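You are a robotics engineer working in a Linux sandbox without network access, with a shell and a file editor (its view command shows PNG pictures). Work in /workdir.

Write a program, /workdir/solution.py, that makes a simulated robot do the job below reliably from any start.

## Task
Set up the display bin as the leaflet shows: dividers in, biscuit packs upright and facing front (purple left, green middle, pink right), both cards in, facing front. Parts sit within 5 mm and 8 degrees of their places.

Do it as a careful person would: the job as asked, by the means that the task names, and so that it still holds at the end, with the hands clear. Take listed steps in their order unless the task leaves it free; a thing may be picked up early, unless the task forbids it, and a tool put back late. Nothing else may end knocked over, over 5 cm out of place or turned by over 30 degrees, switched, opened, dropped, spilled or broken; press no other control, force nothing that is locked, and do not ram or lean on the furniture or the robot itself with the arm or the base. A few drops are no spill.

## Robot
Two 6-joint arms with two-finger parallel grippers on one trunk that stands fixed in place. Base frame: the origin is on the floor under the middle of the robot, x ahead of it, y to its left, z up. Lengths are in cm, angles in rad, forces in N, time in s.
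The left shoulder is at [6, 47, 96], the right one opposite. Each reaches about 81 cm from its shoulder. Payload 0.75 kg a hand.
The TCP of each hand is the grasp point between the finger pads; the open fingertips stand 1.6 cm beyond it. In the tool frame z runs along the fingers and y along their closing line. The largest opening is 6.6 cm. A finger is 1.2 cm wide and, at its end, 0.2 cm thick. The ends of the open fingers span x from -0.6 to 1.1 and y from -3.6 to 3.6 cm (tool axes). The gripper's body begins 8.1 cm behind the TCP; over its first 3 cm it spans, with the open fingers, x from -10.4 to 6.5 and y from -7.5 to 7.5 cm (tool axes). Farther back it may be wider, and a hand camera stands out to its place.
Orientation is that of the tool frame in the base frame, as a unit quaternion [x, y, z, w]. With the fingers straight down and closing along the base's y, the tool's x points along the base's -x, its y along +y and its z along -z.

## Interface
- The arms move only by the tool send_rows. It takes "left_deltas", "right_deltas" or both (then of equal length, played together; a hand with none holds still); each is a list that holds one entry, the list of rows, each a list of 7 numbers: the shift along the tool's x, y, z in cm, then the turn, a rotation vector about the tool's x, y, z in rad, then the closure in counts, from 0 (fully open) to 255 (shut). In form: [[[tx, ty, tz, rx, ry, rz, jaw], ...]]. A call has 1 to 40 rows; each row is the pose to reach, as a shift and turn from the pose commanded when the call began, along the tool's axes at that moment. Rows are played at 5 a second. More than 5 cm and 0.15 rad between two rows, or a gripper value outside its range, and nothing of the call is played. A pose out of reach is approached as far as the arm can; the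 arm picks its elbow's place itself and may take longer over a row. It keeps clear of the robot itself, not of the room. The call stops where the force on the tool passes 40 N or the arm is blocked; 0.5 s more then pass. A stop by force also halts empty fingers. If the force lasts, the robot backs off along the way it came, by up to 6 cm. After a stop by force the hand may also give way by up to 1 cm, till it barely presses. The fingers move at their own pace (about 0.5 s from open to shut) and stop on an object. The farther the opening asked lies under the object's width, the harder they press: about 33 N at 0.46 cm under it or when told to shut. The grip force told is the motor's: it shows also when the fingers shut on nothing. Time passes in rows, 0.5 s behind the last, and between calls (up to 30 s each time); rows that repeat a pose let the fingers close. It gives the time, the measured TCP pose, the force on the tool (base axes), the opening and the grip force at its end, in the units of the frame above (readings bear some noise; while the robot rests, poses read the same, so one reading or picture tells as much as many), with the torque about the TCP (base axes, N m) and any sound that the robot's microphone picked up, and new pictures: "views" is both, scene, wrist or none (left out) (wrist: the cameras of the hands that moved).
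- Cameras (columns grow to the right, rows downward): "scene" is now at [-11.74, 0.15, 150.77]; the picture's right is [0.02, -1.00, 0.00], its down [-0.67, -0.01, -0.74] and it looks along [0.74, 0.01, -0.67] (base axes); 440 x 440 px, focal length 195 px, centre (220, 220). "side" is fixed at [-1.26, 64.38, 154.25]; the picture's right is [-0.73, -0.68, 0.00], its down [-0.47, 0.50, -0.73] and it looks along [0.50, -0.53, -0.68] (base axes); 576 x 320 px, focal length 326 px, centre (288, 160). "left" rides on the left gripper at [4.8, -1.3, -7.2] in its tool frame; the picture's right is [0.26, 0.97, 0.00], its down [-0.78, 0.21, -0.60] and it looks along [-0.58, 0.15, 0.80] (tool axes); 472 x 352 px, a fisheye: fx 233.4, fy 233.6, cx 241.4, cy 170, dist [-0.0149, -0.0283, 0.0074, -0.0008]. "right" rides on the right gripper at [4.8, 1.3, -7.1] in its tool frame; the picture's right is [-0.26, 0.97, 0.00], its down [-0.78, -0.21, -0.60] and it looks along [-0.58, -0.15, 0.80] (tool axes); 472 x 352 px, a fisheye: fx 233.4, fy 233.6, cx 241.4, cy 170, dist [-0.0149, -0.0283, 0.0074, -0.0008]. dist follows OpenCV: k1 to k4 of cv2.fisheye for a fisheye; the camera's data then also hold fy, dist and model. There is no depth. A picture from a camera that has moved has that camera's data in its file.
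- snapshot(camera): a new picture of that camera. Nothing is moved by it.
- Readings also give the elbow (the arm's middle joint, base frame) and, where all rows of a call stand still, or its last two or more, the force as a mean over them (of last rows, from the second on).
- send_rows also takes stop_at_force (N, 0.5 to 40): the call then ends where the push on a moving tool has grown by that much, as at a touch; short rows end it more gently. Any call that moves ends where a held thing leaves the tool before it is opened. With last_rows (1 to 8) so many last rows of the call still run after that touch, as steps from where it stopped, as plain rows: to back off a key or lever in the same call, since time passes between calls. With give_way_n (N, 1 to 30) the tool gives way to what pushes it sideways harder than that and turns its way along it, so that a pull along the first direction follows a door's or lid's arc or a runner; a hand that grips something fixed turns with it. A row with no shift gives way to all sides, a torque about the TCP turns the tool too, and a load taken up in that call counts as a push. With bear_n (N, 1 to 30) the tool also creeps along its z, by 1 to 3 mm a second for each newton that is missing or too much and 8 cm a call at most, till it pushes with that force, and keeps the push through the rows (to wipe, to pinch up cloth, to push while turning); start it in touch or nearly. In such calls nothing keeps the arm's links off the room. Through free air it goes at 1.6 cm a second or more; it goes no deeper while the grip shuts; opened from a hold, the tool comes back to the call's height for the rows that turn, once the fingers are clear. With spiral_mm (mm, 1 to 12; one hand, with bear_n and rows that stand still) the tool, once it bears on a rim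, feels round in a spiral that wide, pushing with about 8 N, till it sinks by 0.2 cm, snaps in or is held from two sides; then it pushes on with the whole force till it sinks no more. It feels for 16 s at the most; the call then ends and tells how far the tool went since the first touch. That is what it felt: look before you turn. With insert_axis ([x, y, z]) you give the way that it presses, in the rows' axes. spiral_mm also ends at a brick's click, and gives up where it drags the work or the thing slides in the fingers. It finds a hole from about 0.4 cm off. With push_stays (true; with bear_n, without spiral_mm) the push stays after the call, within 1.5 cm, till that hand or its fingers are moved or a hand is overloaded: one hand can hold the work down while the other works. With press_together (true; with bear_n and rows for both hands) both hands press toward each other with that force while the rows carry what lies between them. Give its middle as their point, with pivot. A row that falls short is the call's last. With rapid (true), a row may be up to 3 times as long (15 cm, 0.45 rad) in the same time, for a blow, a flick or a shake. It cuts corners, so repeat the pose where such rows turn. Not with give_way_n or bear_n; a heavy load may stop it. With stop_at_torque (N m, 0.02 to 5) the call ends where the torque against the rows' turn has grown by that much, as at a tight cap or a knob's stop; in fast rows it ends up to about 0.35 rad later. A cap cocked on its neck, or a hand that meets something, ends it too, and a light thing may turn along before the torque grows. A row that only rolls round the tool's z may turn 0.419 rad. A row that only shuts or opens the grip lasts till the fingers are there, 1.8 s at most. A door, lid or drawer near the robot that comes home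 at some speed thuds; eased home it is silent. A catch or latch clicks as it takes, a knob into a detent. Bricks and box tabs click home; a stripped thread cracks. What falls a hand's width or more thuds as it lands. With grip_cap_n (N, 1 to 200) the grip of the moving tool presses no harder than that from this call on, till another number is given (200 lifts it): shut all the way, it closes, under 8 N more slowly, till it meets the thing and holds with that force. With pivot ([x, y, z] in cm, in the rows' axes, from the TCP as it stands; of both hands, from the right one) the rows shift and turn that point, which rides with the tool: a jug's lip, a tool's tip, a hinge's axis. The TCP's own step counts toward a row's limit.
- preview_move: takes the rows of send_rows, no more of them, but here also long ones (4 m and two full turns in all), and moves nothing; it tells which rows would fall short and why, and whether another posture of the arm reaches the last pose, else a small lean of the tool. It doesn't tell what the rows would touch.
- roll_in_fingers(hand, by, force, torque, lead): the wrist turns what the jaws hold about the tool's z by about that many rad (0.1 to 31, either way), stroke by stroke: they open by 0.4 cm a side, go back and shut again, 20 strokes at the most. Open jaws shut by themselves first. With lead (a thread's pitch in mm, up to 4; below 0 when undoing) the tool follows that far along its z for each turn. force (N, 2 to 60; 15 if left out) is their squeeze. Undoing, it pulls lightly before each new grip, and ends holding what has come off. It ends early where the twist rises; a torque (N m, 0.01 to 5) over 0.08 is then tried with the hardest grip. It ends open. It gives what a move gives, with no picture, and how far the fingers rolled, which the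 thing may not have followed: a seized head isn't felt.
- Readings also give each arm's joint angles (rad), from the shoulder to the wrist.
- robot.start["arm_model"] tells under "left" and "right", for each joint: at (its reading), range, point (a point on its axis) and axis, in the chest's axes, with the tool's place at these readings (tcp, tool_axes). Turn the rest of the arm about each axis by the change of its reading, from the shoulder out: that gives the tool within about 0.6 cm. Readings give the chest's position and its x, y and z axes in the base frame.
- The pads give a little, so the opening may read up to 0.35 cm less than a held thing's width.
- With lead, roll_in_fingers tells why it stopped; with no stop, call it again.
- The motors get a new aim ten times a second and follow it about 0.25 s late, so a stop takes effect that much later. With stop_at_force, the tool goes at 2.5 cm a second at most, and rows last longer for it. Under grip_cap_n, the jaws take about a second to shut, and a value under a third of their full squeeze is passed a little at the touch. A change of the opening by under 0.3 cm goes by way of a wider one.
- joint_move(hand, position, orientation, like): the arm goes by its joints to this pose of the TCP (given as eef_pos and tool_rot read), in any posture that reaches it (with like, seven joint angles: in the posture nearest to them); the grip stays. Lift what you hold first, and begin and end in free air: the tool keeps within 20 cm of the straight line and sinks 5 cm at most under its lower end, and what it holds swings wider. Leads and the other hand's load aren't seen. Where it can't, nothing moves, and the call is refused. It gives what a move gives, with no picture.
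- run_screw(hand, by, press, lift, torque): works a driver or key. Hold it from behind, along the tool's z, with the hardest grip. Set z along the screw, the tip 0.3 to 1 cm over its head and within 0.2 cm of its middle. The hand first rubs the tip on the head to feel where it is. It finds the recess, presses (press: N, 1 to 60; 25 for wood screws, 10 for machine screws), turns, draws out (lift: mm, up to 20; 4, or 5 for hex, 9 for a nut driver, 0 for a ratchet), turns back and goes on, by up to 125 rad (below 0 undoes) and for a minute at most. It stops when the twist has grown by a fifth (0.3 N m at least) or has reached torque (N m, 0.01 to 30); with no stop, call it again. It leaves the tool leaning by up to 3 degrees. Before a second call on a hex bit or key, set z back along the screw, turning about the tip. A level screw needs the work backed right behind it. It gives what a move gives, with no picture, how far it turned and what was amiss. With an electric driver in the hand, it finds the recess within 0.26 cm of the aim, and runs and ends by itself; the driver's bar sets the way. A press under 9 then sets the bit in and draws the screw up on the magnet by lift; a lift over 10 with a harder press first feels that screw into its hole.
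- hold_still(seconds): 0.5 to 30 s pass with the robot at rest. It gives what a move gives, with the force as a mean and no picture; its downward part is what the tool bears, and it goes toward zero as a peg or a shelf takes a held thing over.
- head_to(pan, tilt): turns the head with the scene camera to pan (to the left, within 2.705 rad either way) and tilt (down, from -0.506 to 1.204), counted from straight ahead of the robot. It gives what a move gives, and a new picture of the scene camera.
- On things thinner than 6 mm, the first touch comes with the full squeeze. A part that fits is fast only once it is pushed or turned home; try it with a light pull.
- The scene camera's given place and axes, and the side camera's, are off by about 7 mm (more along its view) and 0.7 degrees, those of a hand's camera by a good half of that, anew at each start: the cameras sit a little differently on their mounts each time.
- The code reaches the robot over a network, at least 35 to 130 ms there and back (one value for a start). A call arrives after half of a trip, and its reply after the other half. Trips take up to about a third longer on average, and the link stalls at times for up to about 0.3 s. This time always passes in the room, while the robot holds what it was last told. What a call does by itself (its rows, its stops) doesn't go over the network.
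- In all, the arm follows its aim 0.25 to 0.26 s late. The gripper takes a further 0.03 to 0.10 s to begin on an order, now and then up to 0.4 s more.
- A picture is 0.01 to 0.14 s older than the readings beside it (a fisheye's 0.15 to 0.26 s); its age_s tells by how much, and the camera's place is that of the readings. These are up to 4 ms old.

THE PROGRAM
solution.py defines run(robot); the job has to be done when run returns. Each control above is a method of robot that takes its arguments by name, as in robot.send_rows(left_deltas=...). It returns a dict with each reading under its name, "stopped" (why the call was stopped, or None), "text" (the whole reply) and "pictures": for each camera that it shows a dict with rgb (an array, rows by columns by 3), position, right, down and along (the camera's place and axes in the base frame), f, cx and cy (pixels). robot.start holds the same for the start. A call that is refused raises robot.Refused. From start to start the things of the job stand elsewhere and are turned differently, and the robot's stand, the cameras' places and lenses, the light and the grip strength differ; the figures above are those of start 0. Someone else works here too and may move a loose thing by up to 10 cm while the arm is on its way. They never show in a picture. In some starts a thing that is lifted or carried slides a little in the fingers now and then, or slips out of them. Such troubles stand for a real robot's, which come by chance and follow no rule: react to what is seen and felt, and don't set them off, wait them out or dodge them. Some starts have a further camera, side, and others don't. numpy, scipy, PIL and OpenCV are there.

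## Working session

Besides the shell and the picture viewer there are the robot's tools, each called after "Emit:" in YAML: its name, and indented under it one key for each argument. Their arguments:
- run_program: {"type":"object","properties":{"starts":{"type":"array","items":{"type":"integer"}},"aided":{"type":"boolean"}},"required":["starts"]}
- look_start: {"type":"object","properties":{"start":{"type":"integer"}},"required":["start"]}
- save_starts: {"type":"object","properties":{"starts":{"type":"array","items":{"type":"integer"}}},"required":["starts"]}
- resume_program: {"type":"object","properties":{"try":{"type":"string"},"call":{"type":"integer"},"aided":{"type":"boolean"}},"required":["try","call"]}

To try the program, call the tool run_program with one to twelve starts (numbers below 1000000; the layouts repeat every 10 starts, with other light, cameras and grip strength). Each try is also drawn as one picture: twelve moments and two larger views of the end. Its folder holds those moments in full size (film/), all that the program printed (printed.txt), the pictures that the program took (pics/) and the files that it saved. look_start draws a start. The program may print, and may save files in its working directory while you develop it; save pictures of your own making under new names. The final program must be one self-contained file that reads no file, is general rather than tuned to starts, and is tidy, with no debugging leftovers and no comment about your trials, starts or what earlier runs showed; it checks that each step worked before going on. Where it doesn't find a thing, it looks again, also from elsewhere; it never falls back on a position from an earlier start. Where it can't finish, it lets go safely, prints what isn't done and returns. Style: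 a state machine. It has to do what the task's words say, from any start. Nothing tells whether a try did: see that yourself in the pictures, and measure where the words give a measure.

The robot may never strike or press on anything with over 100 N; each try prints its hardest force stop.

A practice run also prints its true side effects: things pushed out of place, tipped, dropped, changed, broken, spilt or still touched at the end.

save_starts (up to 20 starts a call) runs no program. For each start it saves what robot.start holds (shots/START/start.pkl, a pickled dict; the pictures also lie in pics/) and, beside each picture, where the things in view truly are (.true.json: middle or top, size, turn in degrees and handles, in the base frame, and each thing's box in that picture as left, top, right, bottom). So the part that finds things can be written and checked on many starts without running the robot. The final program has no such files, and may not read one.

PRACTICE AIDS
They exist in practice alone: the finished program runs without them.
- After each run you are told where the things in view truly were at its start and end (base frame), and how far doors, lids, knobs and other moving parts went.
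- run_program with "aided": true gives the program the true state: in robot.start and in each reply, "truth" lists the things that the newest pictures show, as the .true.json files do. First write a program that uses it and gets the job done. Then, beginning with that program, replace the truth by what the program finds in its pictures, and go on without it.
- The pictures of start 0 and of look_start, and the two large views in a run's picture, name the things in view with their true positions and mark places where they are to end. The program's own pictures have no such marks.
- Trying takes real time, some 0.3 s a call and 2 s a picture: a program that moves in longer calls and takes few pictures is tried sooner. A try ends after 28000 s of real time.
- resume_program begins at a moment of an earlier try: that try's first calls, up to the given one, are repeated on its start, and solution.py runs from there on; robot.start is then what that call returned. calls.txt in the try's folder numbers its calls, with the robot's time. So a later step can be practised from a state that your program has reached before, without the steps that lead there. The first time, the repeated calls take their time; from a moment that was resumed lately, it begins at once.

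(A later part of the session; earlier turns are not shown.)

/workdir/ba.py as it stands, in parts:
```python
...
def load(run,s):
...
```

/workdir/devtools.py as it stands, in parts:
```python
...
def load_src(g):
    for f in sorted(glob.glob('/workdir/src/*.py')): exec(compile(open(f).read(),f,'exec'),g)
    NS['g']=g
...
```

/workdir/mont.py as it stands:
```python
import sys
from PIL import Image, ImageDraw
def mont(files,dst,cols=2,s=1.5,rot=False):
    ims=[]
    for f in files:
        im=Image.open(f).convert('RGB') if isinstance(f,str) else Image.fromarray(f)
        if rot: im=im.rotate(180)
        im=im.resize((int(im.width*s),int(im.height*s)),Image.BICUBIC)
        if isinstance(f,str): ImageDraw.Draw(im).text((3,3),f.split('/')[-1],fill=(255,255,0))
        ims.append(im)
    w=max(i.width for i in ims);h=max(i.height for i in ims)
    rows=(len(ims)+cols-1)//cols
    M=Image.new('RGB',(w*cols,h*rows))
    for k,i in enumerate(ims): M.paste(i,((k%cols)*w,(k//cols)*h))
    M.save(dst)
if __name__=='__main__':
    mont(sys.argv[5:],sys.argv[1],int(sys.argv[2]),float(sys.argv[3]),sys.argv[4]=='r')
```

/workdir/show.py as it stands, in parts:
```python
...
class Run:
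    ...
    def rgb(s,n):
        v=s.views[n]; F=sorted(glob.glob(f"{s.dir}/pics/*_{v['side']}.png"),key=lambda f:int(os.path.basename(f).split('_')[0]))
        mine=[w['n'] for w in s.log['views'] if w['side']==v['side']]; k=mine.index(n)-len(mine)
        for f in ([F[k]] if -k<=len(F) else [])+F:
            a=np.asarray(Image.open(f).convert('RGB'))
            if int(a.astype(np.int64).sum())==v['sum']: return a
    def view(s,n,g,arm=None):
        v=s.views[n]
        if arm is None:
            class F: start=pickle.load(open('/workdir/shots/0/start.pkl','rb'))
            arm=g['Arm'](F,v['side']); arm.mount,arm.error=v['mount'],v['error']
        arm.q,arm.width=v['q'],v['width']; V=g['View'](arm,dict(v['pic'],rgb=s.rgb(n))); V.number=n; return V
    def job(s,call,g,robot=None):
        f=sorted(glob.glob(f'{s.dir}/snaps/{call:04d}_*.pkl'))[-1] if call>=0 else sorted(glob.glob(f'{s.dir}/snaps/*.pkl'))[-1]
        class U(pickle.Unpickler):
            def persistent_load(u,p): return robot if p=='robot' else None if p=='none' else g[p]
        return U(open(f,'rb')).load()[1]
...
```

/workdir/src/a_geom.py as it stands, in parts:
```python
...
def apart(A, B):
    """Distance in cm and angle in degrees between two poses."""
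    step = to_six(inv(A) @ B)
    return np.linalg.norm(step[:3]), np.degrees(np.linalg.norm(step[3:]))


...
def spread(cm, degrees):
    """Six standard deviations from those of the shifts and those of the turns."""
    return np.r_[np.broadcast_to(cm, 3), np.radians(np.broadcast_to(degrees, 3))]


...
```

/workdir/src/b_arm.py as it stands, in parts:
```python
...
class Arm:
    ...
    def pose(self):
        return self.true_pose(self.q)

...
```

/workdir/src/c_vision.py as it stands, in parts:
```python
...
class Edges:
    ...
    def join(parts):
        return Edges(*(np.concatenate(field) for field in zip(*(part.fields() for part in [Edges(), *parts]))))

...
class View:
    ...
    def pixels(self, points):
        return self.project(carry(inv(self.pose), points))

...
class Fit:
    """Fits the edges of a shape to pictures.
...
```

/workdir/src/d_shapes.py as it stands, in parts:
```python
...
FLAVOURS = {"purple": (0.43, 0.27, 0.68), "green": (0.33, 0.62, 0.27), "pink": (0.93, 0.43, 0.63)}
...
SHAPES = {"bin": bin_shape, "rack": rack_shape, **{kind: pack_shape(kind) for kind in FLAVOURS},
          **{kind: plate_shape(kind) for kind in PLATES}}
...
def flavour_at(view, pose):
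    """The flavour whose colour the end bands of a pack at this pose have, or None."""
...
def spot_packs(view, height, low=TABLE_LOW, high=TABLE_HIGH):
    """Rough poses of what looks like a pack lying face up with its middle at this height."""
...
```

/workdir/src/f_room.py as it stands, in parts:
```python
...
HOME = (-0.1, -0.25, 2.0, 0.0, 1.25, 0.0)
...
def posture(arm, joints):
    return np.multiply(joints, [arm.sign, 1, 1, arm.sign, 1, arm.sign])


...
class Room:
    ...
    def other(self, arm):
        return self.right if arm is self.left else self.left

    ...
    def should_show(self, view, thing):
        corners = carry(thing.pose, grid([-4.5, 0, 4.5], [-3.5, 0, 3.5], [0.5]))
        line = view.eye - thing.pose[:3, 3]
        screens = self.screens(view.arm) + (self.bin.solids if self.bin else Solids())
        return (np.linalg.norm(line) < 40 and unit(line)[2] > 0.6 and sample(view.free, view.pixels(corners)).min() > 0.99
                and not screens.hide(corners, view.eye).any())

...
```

View /workdir/v/a.png

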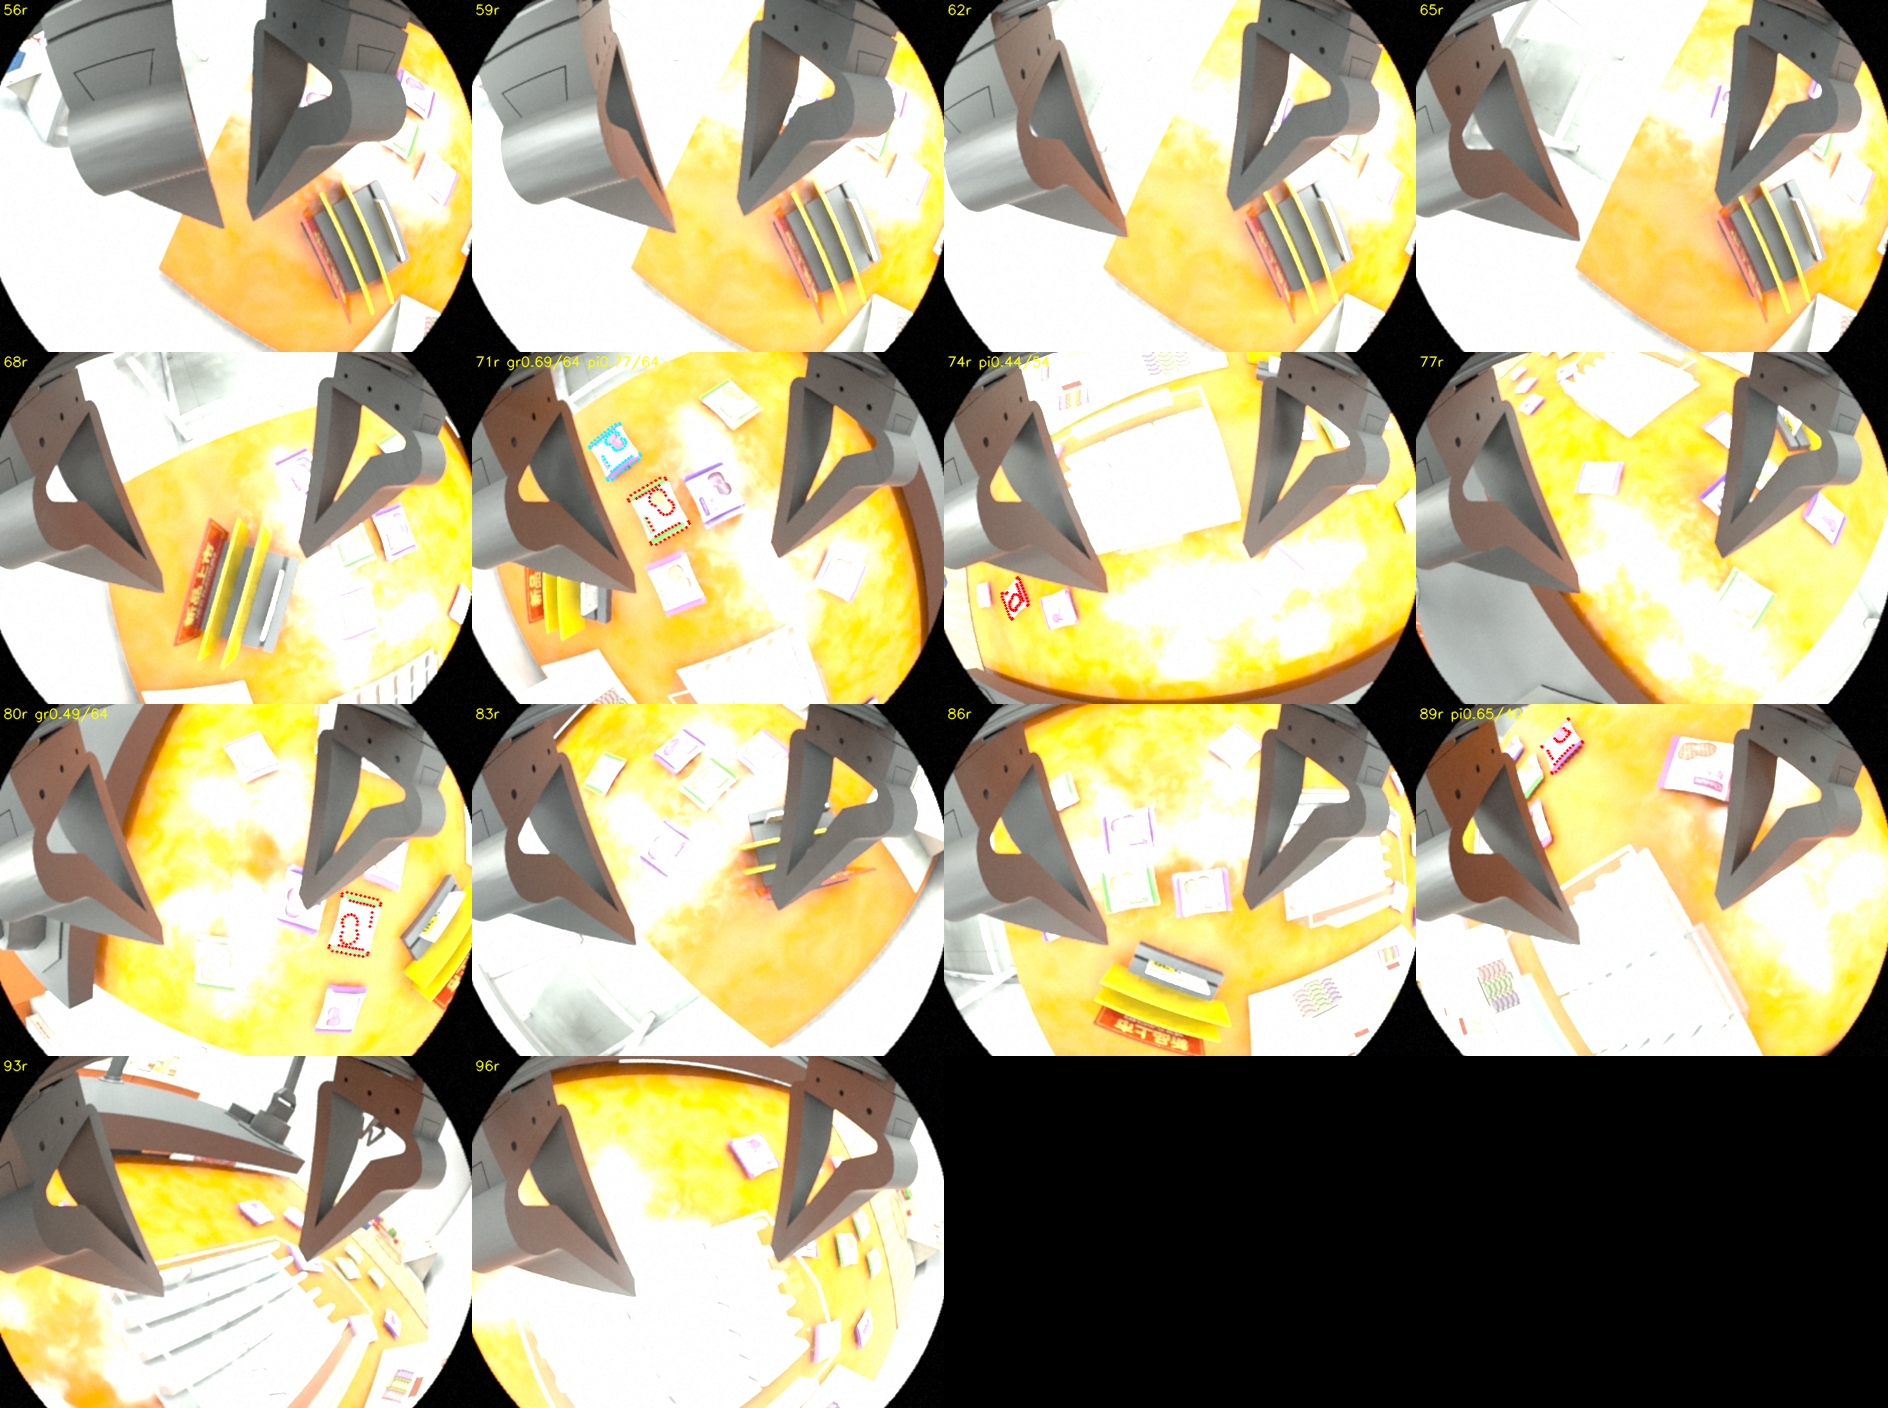

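View /workdir/v/b.png

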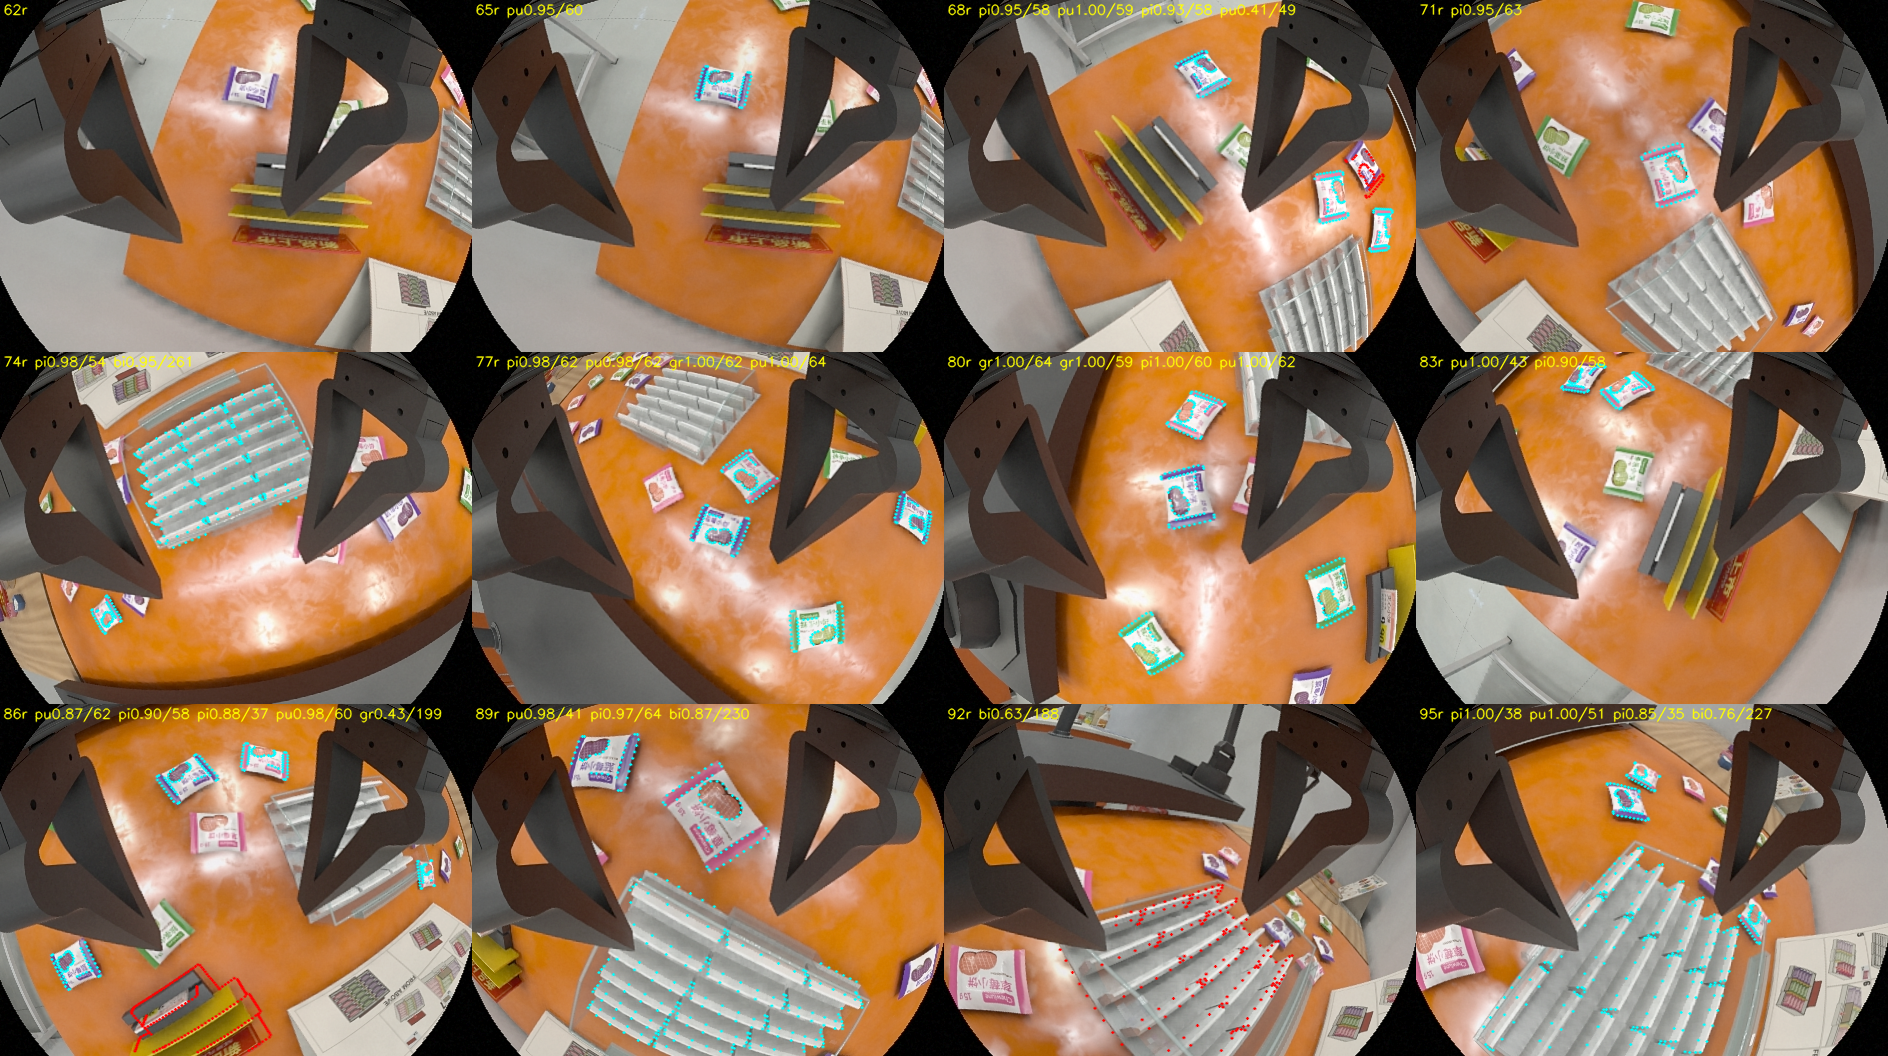

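```bash
cd /workdir; cat > t3.py <<'E'
from show import *
ims=[]
for s in range(30):
    d=pickle.load(open(f'shots/{s}/start.pkl','rb')); o=[]
    for c in('left','right'):
        a=d['pictures'][c]['rgb']; f=a[200:230,380:420] if c=='right' else a[200:230,60:100]
        o.append('%s fing %3d mean %3d sat %.2f'%(c[0],np.median(f),a[20:330,100:370].mean(),(a.max(2)>250).mean()))
        if s in(1,11,21,0,9,3): ims.append(a[::-1,::-1])
    print(s,*o)
mont(ims,'v/a.png',4,.8)
for s in range(10):
    r=Run(f'010_start{s}')
    for side in('left','right'): print(s,side[0],' '.join('%3d/%2d'%(np.median(r.rgb(n)[200:230,380:420] if side=='right' else r.rgb(n)[200:230,60:100]),100*(r.rgb(n).max(2)>250).mean()) for n,v in r.views.items() if v['side']==side))
E
python t3.py
```

```text
0 l fing  35 mean 118 sat 0.00 r fing  23 mean 110 sat 0.00
1 l fing  27 mean 115 sat 0.00 r fing  59 mean 201 sat 0.60
2 l fing  28 mean 110 sat 0.00 r fing  37 mean 153 sat 0.08
3 l fing  32 mean 138 sat 0.06 r fing  30 mean 152 sat 0.14
4 l fing  26 mean 107 sat 0.00 r fing  38 mean 123 sat 0.00
5 l fing  32 mean 128 sat 0.03 r fing  29 mean 125 sat 0.02
6 l fing  27 mean 107 sat 0.01 r fing  22 mean 132 sat 0.03
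7 l fing  33 mean 131 sat 0.00 r fing  26 mean 154 sat 0.10
8 l fing  34 mean 138 sat 0.04 r fing  26 mean 153 sat 0.18
9 l fing  38 mean 129 sat 0.04 r fing  26 mean 115 sat 0.00
10 l fing  30 mean 128 sat 0.00 r fing  23 mean 141 sat 0.05
11 l fing  15 mean 113 sat 0.00 r fing  16 mean 122 sat 0.02
12 l fing  17 mean 125 sat 0.00 r fing  16 mean 117 sat 0.00
13 l fing  26 mean 112 sat 0.00 r fing  26 mean 131 sat 0.03
14 l fing  32 mean 114 sat 0.02 r fing  42 mean 137 sat 0.07
15 l fing  19 mean 124 sat 0.00 r fing  29 mean 137 sat 0.00
16 l fing  24 mean 139 sat 0.06 r fing  17 mean 131 sat 0.03
17 l fing  25 mean 107 sat 0.00 r fing  21 mean 118 sat 0.00
18 l fing  33 mean 148 sat 0.14 r fing  27 mean 154 sat 0.05
19 l fing  28 mean 130 sat 0.03 r fing  35 mean 139 sat 0.04
20 l fing  40 mean 147 sat 0.13 r fing  25 mean 136 sat 0.02
21 l fing  28 mean 146 sat 0.16 r fing  22 mean 148 sat 0.04
22 l fing  19 mean 148 sat 0.10 r fing  26 mean 143 sat 0.10
23 l fing  28 mean 122 sat 0.02 r fing  20 mean 108 sat 0.00
24 l fing  28 mean 125 sat 0.02 r fing  18 mean 110 sat 0.00
25 l fing  27 mean 117 sat 0.01 r fing  19 mean 112 sat 0.00
26 l fing  26 mean 109 sat 0.00 r fing  20 mean 114 sat 0.00
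27 l fing  40 mean 124 sat 0.01 r fing  18 mean 104 sat 0.00
28 l fing  40 mean 151 sat 0.18 r fing  24 mean 157 sat 0.22
29 l fing  26 mean 104 sat 0.00 r fing  35 mean 128 sat 0.01
0 l  91/ 0  85/ 0  33/ 0  30/ 0  32/ 0  29/ 0  61/ 0  46/ 0  38/ 0  35/ 0  24/ 0  52/ 0  21/ 0  28/ 0
0 r  85/ 0  45/ 0  40/ 0  39/ 0  28/ 0  30/ 0  40/ 0  40/ 0  39/ 0  41/ 0  41/ 0  31/ 0
1 l  68/ 0  75/ 0  31/ 0  28/ 0  29/ 0  28/ 0  48/ 0  43/ 0  41/ 1  33/ 0  32/ 0  42/ 0  25/ 0  25/ 0
1 r 192/53 217/56 169/58 111/58  82/58  75/58 124/61 117/52 121/56 116/59 110/59 109/65  73/52  90/62
2 l  62/ 0  53/ 0  31/ 0  26/ 0  22/ 0  21/ 0  54/ 0  44/ 0  37/ 0  33/ 0  24/ 0  45/ 0  19/ 0  23/ 0
2 r  97/ 1 101/ 2  53/ 3  47/ 0  38/ 3  42/18  73/33  58/11  56/21  54/ 5  54/13  59/ 6  32/ 8  35/ 2
3 l  45/ 0  38/ 0  29/ 0  34/ 0  25/ 0  26/ 0  68/ 7  46/ 0  37/ 0  40/ 2  29/ 0  50/ 0  25/ 1  26/ 0
3 r 104/ 1 106/ 1  51/ 3  50/ 0  35/ 3  41/ 3  60/ 1  54/ 1  58/18  51/ 4  52/ 9  56/ 2  31/ 4  36/ 4
4 l  90/ 0  71/ 0  47/ 0  31/ 0  28/ 0  26/ 0  51/ 0  43/ 0  43/ 0  39/ 0  26/ 0  62/ 0  25/ 0  29/ 0
4 r  97/ 0  68/ 0  69/ 0  36/ 1  28/ 0  31/ 2  38/ 2  34/ 0  39/ 1  35/ 2  41/ 1  27/ 0  30/ 0  41/ 0
5 l  95/ 0 102/ 1  47/ 0  32/ 0  33/ 1  31/ 2  64/ 6  52/ 2  47/ 1  50/ 5  32/ 2  59/ 3  26/ 0  30/ 0
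5 r  94/ 0  98/ 1  48/ 0  51/ 2  28/ 0  30/ 0  50/ 4  41/ 1  46/ 2  46/ 2  41/ 1  50/ 2  29/ 0  30/ 0
6 l  83/ 0  85/ 0  41/ 0  35/ 1  24/ 0  25/ 0  53/ 5  36/ 3  42/ 2  40/ 3  33/ 3  51/ 1  25/ 0  33/ 3
6 r  93/ 2  90/ 1  34/ 2  59/ 2  29/ 2  40/ 2  41/ 2  36/ 5  52/ 2  48/ 7  45/ 1  53/ 4  29/ 1  25/ 0
7 l  94/ 2  97/10  52/ 1  32/ 1  27/ 0  35/ 2  54/ 0  57/ 8  44/ 0  39/ 0  34/ 0  61/ 8  31/ 0  40/ 6
7 r  98/ 2  96/ 2  44/ 1  54/ 0  36/ 2  43/ 6  58/ 3  32/ 4  57/ 9  52/ 8  55/10  57/ 5  32/10  38/12
8 l  93/ 1  87/ 1  45/ 0  38/ 1  35/ 2  33/ 2  67/ 6  51/ 2  47/ 5  38/ 0  30/ 1  60/10  28/ 1  30/ 1
8 r 102/ 7  98/ 5  53/ 3  58/ 5  34/ 3  42/20  51/17  41/16  61/18  60/10  63/18  40/ 9  30/ 2  35/ 2
9 l  78/ 2  77/ 2  40/ 5  36/ 1  35/ 6  32/ 3  64/ 3  61/15  44/ 3  49/14  33/ 4  56/13  29/ 6  31/10
9 r  82/ 0  66/ 0  46/ 0  41/ 0  34/ 1  40/ 0  65/ 0  51/ 0  38/ 1  40/ 0  37/ 0  43/ 0  23/ 0  25/ 0
```

Emit:
save_starts:
  starts: [30,31,32,33,34,35,36,37,38,39,40,41,42,43,44,45,46,47,48,49]

```text
shots/30: start.pkl, pics/000_scene.true.json, pics/000_right.true.json, pics/000_left.true.json, pics/000_side.true.json
shots/31: start.pkl, pics/000_scene.true.json, pics/000_right.true.json, pics/000_left.true.json, pics/000_side.true.json
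shots/32: start.pkl, pics/000_scene.true.json, pics/000_right.true.json, pics/000_left.true.json, pics/000_side.true.json
shots/33: start.pkl, pics/000_scene.true.json, pics/000_right.true.json, pics/000_left.true.json, pics/000_side.true.json
shots/34: start.pkl, pics/000_scene.true.json, pics/000_right.true.json, pics/000_left.true.json, pics/000_side.true.json
shots/35: start.pkl, pics/000_scene.true.json, pics/000_right.true.json, pics/000_left.true.json, pics/000_side.true.json
shots/36: start.pkl, pics/000_scene.true.json, pics/000_right.true.json, pics/000_left.true.json, pics/000_side.true.json
shots/37: start.pkl, pics/000_scene.true.json, pics/000_right.true.json, pics/000_left.true.json, pics/000_side.true.json
shots/38: start.pkl, pics/000_scene.true.json, pics/000_right.true.json, pics/000_left.true.json, pics/000_side.true.json
shots/39: start.pkl, pics/000_scene.true.json, pics/000_right.true.json, pics/000_left.true.json, pics/000_side.true.json
shots/40: start.pkl, pics/000_scene.true.json, pics/000_right.true.json, pics/000_left.true.json, pics/000_side.true.json
shots/41: start.pkl, pics/000_scene.true.json, pics/000_right.true.json, pics/000_left.true.json, pics/000_side.true.json
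shots/42: start.pkl, pics/000_scene.true.json, pics/000_right.true.json, pics/000_left.true.json, pics/000_side.true.json
shots/43: start.pkl, pics/000_scene.true.json, pics/000_right.true.json, pics/000_left.true.json, pics/000_side.true.json
shots/44: start.pkl, pics/000_scene.true.json, pics/000_right.true.json, pics/000_left.true.json, pics/000_side.true.json
shots/45: start.pkl, pics/000_scene.true.json, pics/000_right.true.json, pics/000_left.true.json, pics/000_side.true.json
shots/46: start.pkl, pics/000_scene.true.json, pics/000_right.true.json, pics/000_left.true.json, pics/000_side.true.json
shots/47: start.pkl, pics/000_scene.true.json, pics/000_right.true.json, pics/000_left.true.json, pics/000_side.true.json
shots/48: start.pkl, pics/000_scene.true.json, pics/000_right.true.json, pics/000_left.true.json, pics/000_side.true.json
shots/49: start.pkl, pics/000_scene.true.json, pics/000_right.true.json, pics/000_left.true.json, pics/000_side.true.json
```

Emit:
save_starts:
  starts: [50,51,52,53,54,55,56,57,58,59,60,61,62,63,64,65,66,67,68,69]

```text
shots/50: start.pkl, pics/000_scene.true.json, pics/000_right.true.json, pics/000_left.true.json, pics/000_side.true.json
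shots/51: start.pkl, pics/000_scene.true.json, pics/000_right.true.json, pics/000_left.true.json, pics/000_side.true.json
shots/52: start.pkl, pics/000_scene.true.json, pics/000_right.true.json, pics/000_left.true.json, pics/000_side.true.json
shots/53: start.pkl, pics/000_scene.true.json, pics/000_right.true.json, pics/000_left.true.json, pics/000_side.true.json
shots/54: start.pkl, pics/000_scene.true.json, pics/000_right.true.json, pics/000_left.true.json, pics/000_side.true.json
shots/55: start.pkl, pics/000_scene.true.json, pics/000_right.true.json, pics/000_left.true.json, pics/000_side.true.json
shots/56: start.pkl, pics/000_scene.true.json, pics/000_right.true.json, pics/000_left.true.json, pics/000_side.true.json
shots/57: start.pkl, pics/000_scene.true.json, pics/000_right.true.json, pics/000_left.true.json, pics/000_side.true.json
shots/58: start.pkl, pics/000_scene.true.json, pics/000_right.true.json, pics/000_left.true.json, pics/000_side.true.json
shots/59: start.pkl, pics/000_scene.true.json, pics/000_right.true.json, pics/000_left.true.json, pics/000_side.true.json
shots/60: start.pkl, pics/000_scene.true.json, pics/000_right.true.json, pics/000_left.true.json, pics/000_side.true.json
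shots/61: start.pkl, pics/000_scene.true.json, pics/000_right.true.json, pics/000_left.true.json, pics/000_side.true.json
shots/62: start.pkl, pics/000_scene.true.json, pics/000_right.true.json, pics/000_left.true.json, pics/000_side.true.json
shots/63: start.pkl, pics/000_scene.true.json, pics/000_right.true.json, pics/000_left.true.json, pics/000_side.true.json
shots/64: start.pkl, pics/000_scene.true.json, pics/000_right.true.json, pics/000_left.true.json, pics/000_side.true.json
shots/65: start.pkl, pics/000_scene.true.json, pics/000_right.true.json, pics/000_left.true.json, pics/000_side.true.json
shots/66: start.pkl, pics/000_scene.true.json, pics/000_right.true.json, pics/000_left.true.json, pics/000_side.true.json
shots/67: start.pkl, pics/000_scene.true.json, pics/000_right.true.json, pics/000_left.true.json, pics/000_side.true.json
shots/68: start.pkl, pics/000_scene.true.json, pics/000_right.true.json, pics/000_left.true.json, pics/000_side.true.json
shots/69: start.pkl, pics/000_scene.true.json, pics/000_right.true.json, pics/000_left.true.json, pics/000_side.true.json
```

Emit:
save_starts:
  starts: [70,71,72,73,74,75,76,77,78,79,80,81,82,83,84,85,86,87,88,89]

```text
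shots/70: start.pkl, pics/000_scene.true.json, pics/000_right.true.json, pics/000_left.true.json, pics/000_side.true.json
shots/71: start.pkl, pics/000_scene.true.json, pics/000_right.true.json, pics/000_left.true.json, pics/000_side.true.json
shots/72: start.pkl, pics/000_scene.true.json, pics/000_right.true.json, pics/000_left.true.json, pics/000_side.true.json
shots/73: start.pkl, pics/000_scene.true.json, pics/000_right.true.json, pics/000_left.true.json, pics/000_side.true.json
shots/74: start.pkl, pics/000_scene.true.json, pics/000_right.true.json, pics/000_left.true.json, pics/000_side.true.json
shots/75: start.pkl, pics/000_scene.true.json, pics/000_right.true.json, pics/000_left.true.json, pics/000_side.true.json
shots/76: start.pkl, pics/000_scene.true.json, pics/000_right.true.json, pics/000_left.true.json, pics/000_side.true.json
shots/77: start.pkl, pics/000_scene.true.json, pics/000_right.true.json, pics/000_left.true.json, pics/000_side.true.json
shots/78: start.pkl, pics/000_scene.true.json, pics/000_right.true.json, pics/000_left.true.json, pics/000_side.true.json
shots/79: start.pkl, pics/000_scene.true.json, pics/000_right.true.json, pics/000_left.true.json, pics/000_side.true.json
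shots/80: start.pkl, pics/000_scene.true.json, pics/000_right.true.json, pics/000_left.true.json, pics/000_side.true.json
shots/81: start.pkl, pics/000_scene.true.json, pics/000_right.true.json, pics/000_left.true.json, pics/000_side.true.json
shots/82: start.pkl, pics/000_scene.true.json, pics/000_right.true.json, pics/000_left.true.json, pics/000_side.true.json
shots/83: start.pkl, pics/000_scene.true.json, pics/000_right.true.json, pics/000_left.true.json, pics/000_side.true.json
shots/84: start.pkl, pics/000_scene.true.json, pics/000_right.true.json, pics/000_left.true.json, pics/000_side.true.json
shots/85: start.pkl, pics/000_scene.true.json, pics/000_right.true.json, pics/000_left.true.json, pics/000_side.true.json
shots/86: start.pkl, pics/000_scene.true.json, pics/000_right.true.json, pics/000_left.true.json, pics/000_side.true.json
shots/87: start.pkl, pics/000_scene.true.json, pics/000_right.true.json, pics/000_left.true.json, pics/000_side.true.json
shots/88: start.pkl, pics/000_scene.true.json, pics/000_right.true.json, pics/000_left.true.json, pics/000_side.true.json
shots/89: start.pkl, pics/000_scene.true.json, pics/000_right.true.json, pics/000_left.true.json, pics/000_side.true.json
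```

View /workdir/v/a.png

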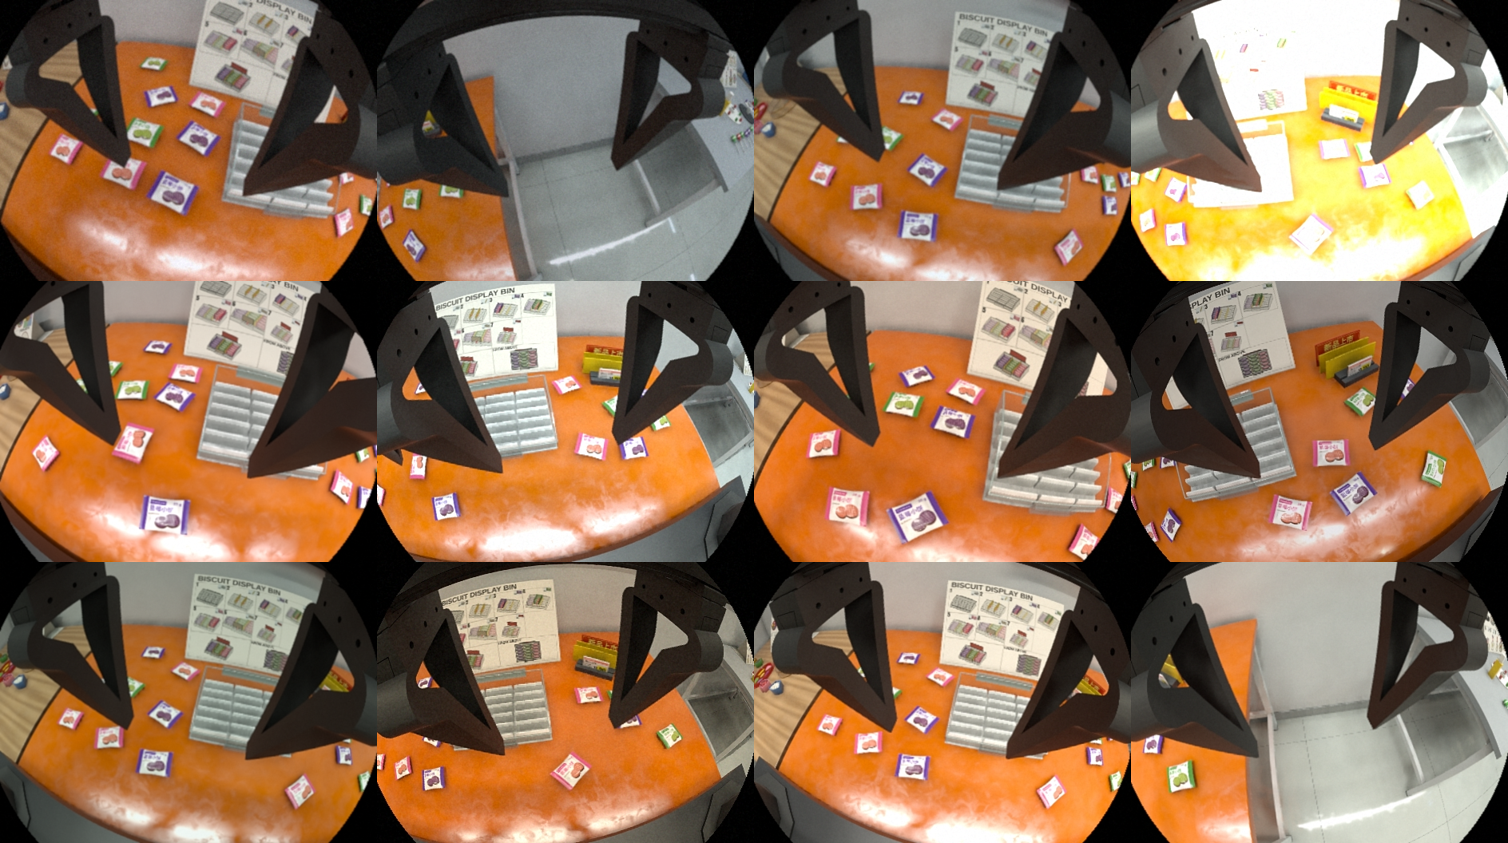

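```bash
cd /workdir; cat > t3.py <<'E'
from show import *
L=[]
for s in range(90):
    d=pickle.load(open(f'shots/{s}/start.pkl','rb'))
    for c in('left','right'):
        a=d['pictures'][c]['rgb']; L.append((a[20:330,100:370].mean(),(a.max(2)>250).mean(),(a.min(2)>250).mean(),s,c,a[::-1,::-1]))
L.sort(key=lambda t:-t[0])
print([('%d'%t[0],'%.2f %.2f'%t[1:3],t[3],t[4][0]) for t in L[:14]]); print([('%d'%t[0],t[3],t[4][0]) for t in L[-8:]])
mont([t[-1] for t in L[:8]+L[-4:]],'v/a.png',4,.8)
E
python t3.py
```

```text
[('201', '0.60 0.28', 1, 'r'), ('167', '0.43 0.10', 70, 'l'), ('162', '0.36 0.06', 32, 'l'), ('157', '0.22 0.01', 28, 'r'), ('156', '0.20 0.04', 57, 'l'), ('154', '0.05 0.01', 18, 'r'), ('154', '0.10 0.03', 7, 'r'), ('154', '0.12 0.01', 45, 'r'), ('153', '0.08 0.01', 2, 'r'), ('153', '0.18 0.01', 8, 'r'), ('152', '0.14 0.02', 3, 'r'), ('152', '0.23 0.03', 50, 'l'), ('151', '0.18 0.03', 28, 'l'), ('149', '0.28 0.03', 33, 'l')]
[('104', 29, 'l'), ('103', 82, 'l'), ('103', 87, 'r'), ('103', 89, 'l'), ('101', 35, 'r'), ('96', 76, 'r'), ('95', 85, 'l'), ('94', 67, 'r')]
```

View /workdir/v/a.png

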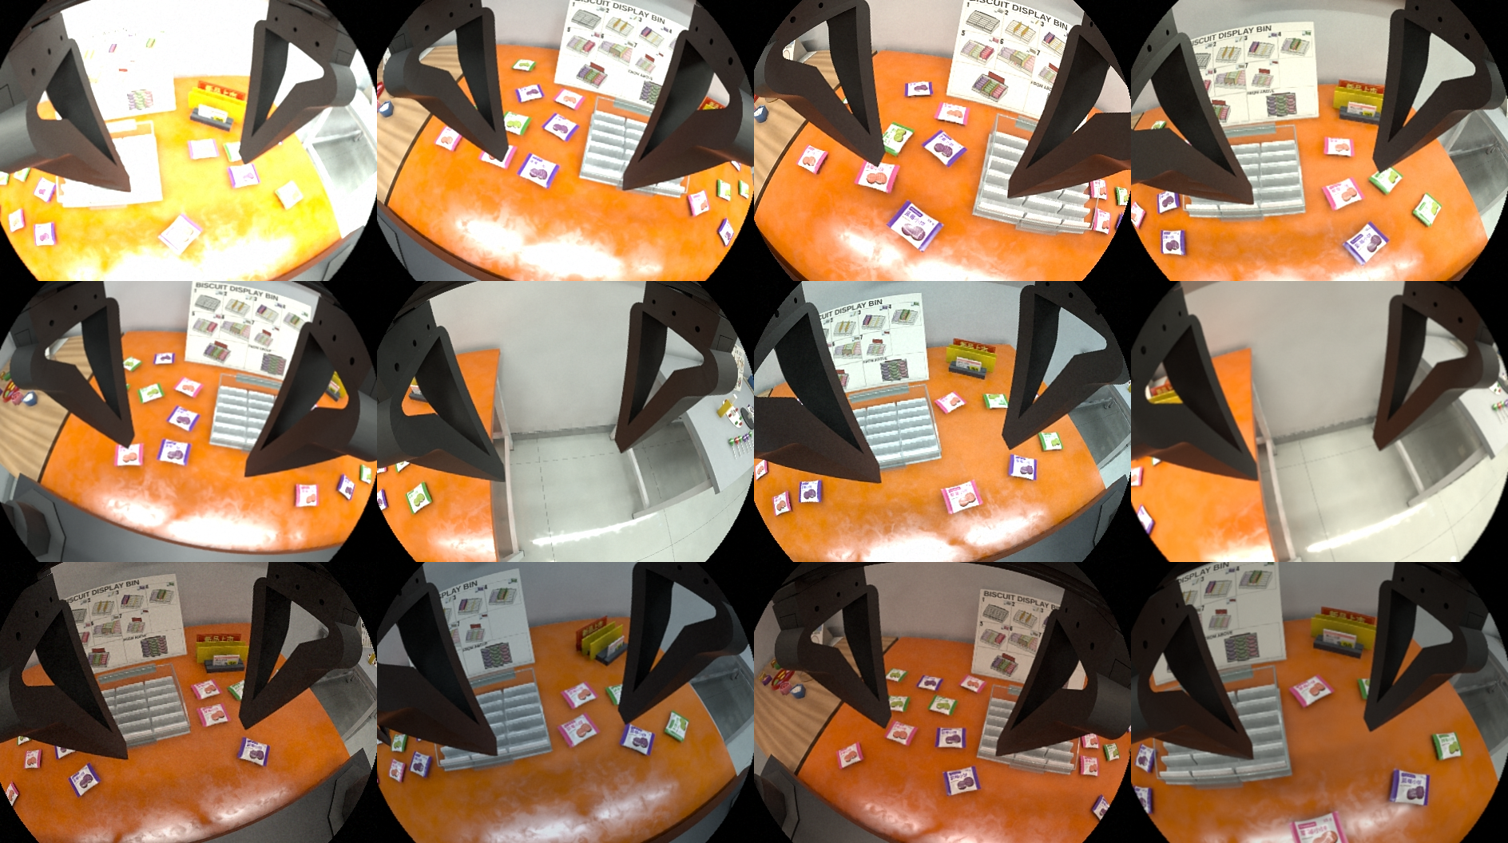

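```bash
cd /workdir; cat > t4.py <<'E'
from show import *
load_src(globals())
from collections import Counter
cnt=Counter(); D={k:[] for k in FLAVOURS}; ims=[]
for s in (0,2,3,4,5,6,7,8,9):
    r=Run(f'010_start{s}'); job=r.job(-1,globals()); room=job.room
    for n,v in r.views.items():
        if v['width']<6.4: continue
        arm=room.left if v['side']=='left' else room.right
        V=r.view(n,globals(),arm); G=spot_packs(V,room.table+1.03)
        room.other(arm).q=posture(room.other(arm),HOME)
        used=set()
        for p in room.packs:
            g=[i for i,g in enumerate(G) if apart(g,p.pose)[0]<2.5]; used|=set(g)
            if not room.should_show(V,p): continue
            if not g: why='nospot'
            elif apart(G[g[0]],p.pose)[1]>20: why='angle'
            else:
                g=G[g[0]]; fl=flavour_at(V,g)
                if fl!=p.kind: why='flav %s->%s'%(p.kind,fl)
                else:
                    f=Fit(SHAPES[fl],[V],g,spread([1.3,1.3,.3],[1.3,1.3,8]),(5,4,3,2.5)); why='ok' if f.score>.72 else 'fit'
            cnt[why]+=1
            if why!='ok':
                u=V.pixels(p.pose[:3,3]).astype(int); im=np.pad(r.rgb(n),((60,60),(60,60),(0,0)))[u[1]:u[1]+120,u[0]:u[0]+120].copy(); cv2.putText(im,'%d/%d %s'%(s,n,why[:4]),(0,10),0,.35,(0,0,255)); ims.append(im)
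        cnt['extra']+=len(G)-len(used)
print(cnt); mont(ims,'v/a.png',10,1.3)
E
python t4.py
```

```text
Counter({'extra': 573, 'ok': 306, 'nospot': 19, 'flav purple->None': 7, 'flav green->None': 4, 'flav pink->None': 1})
```

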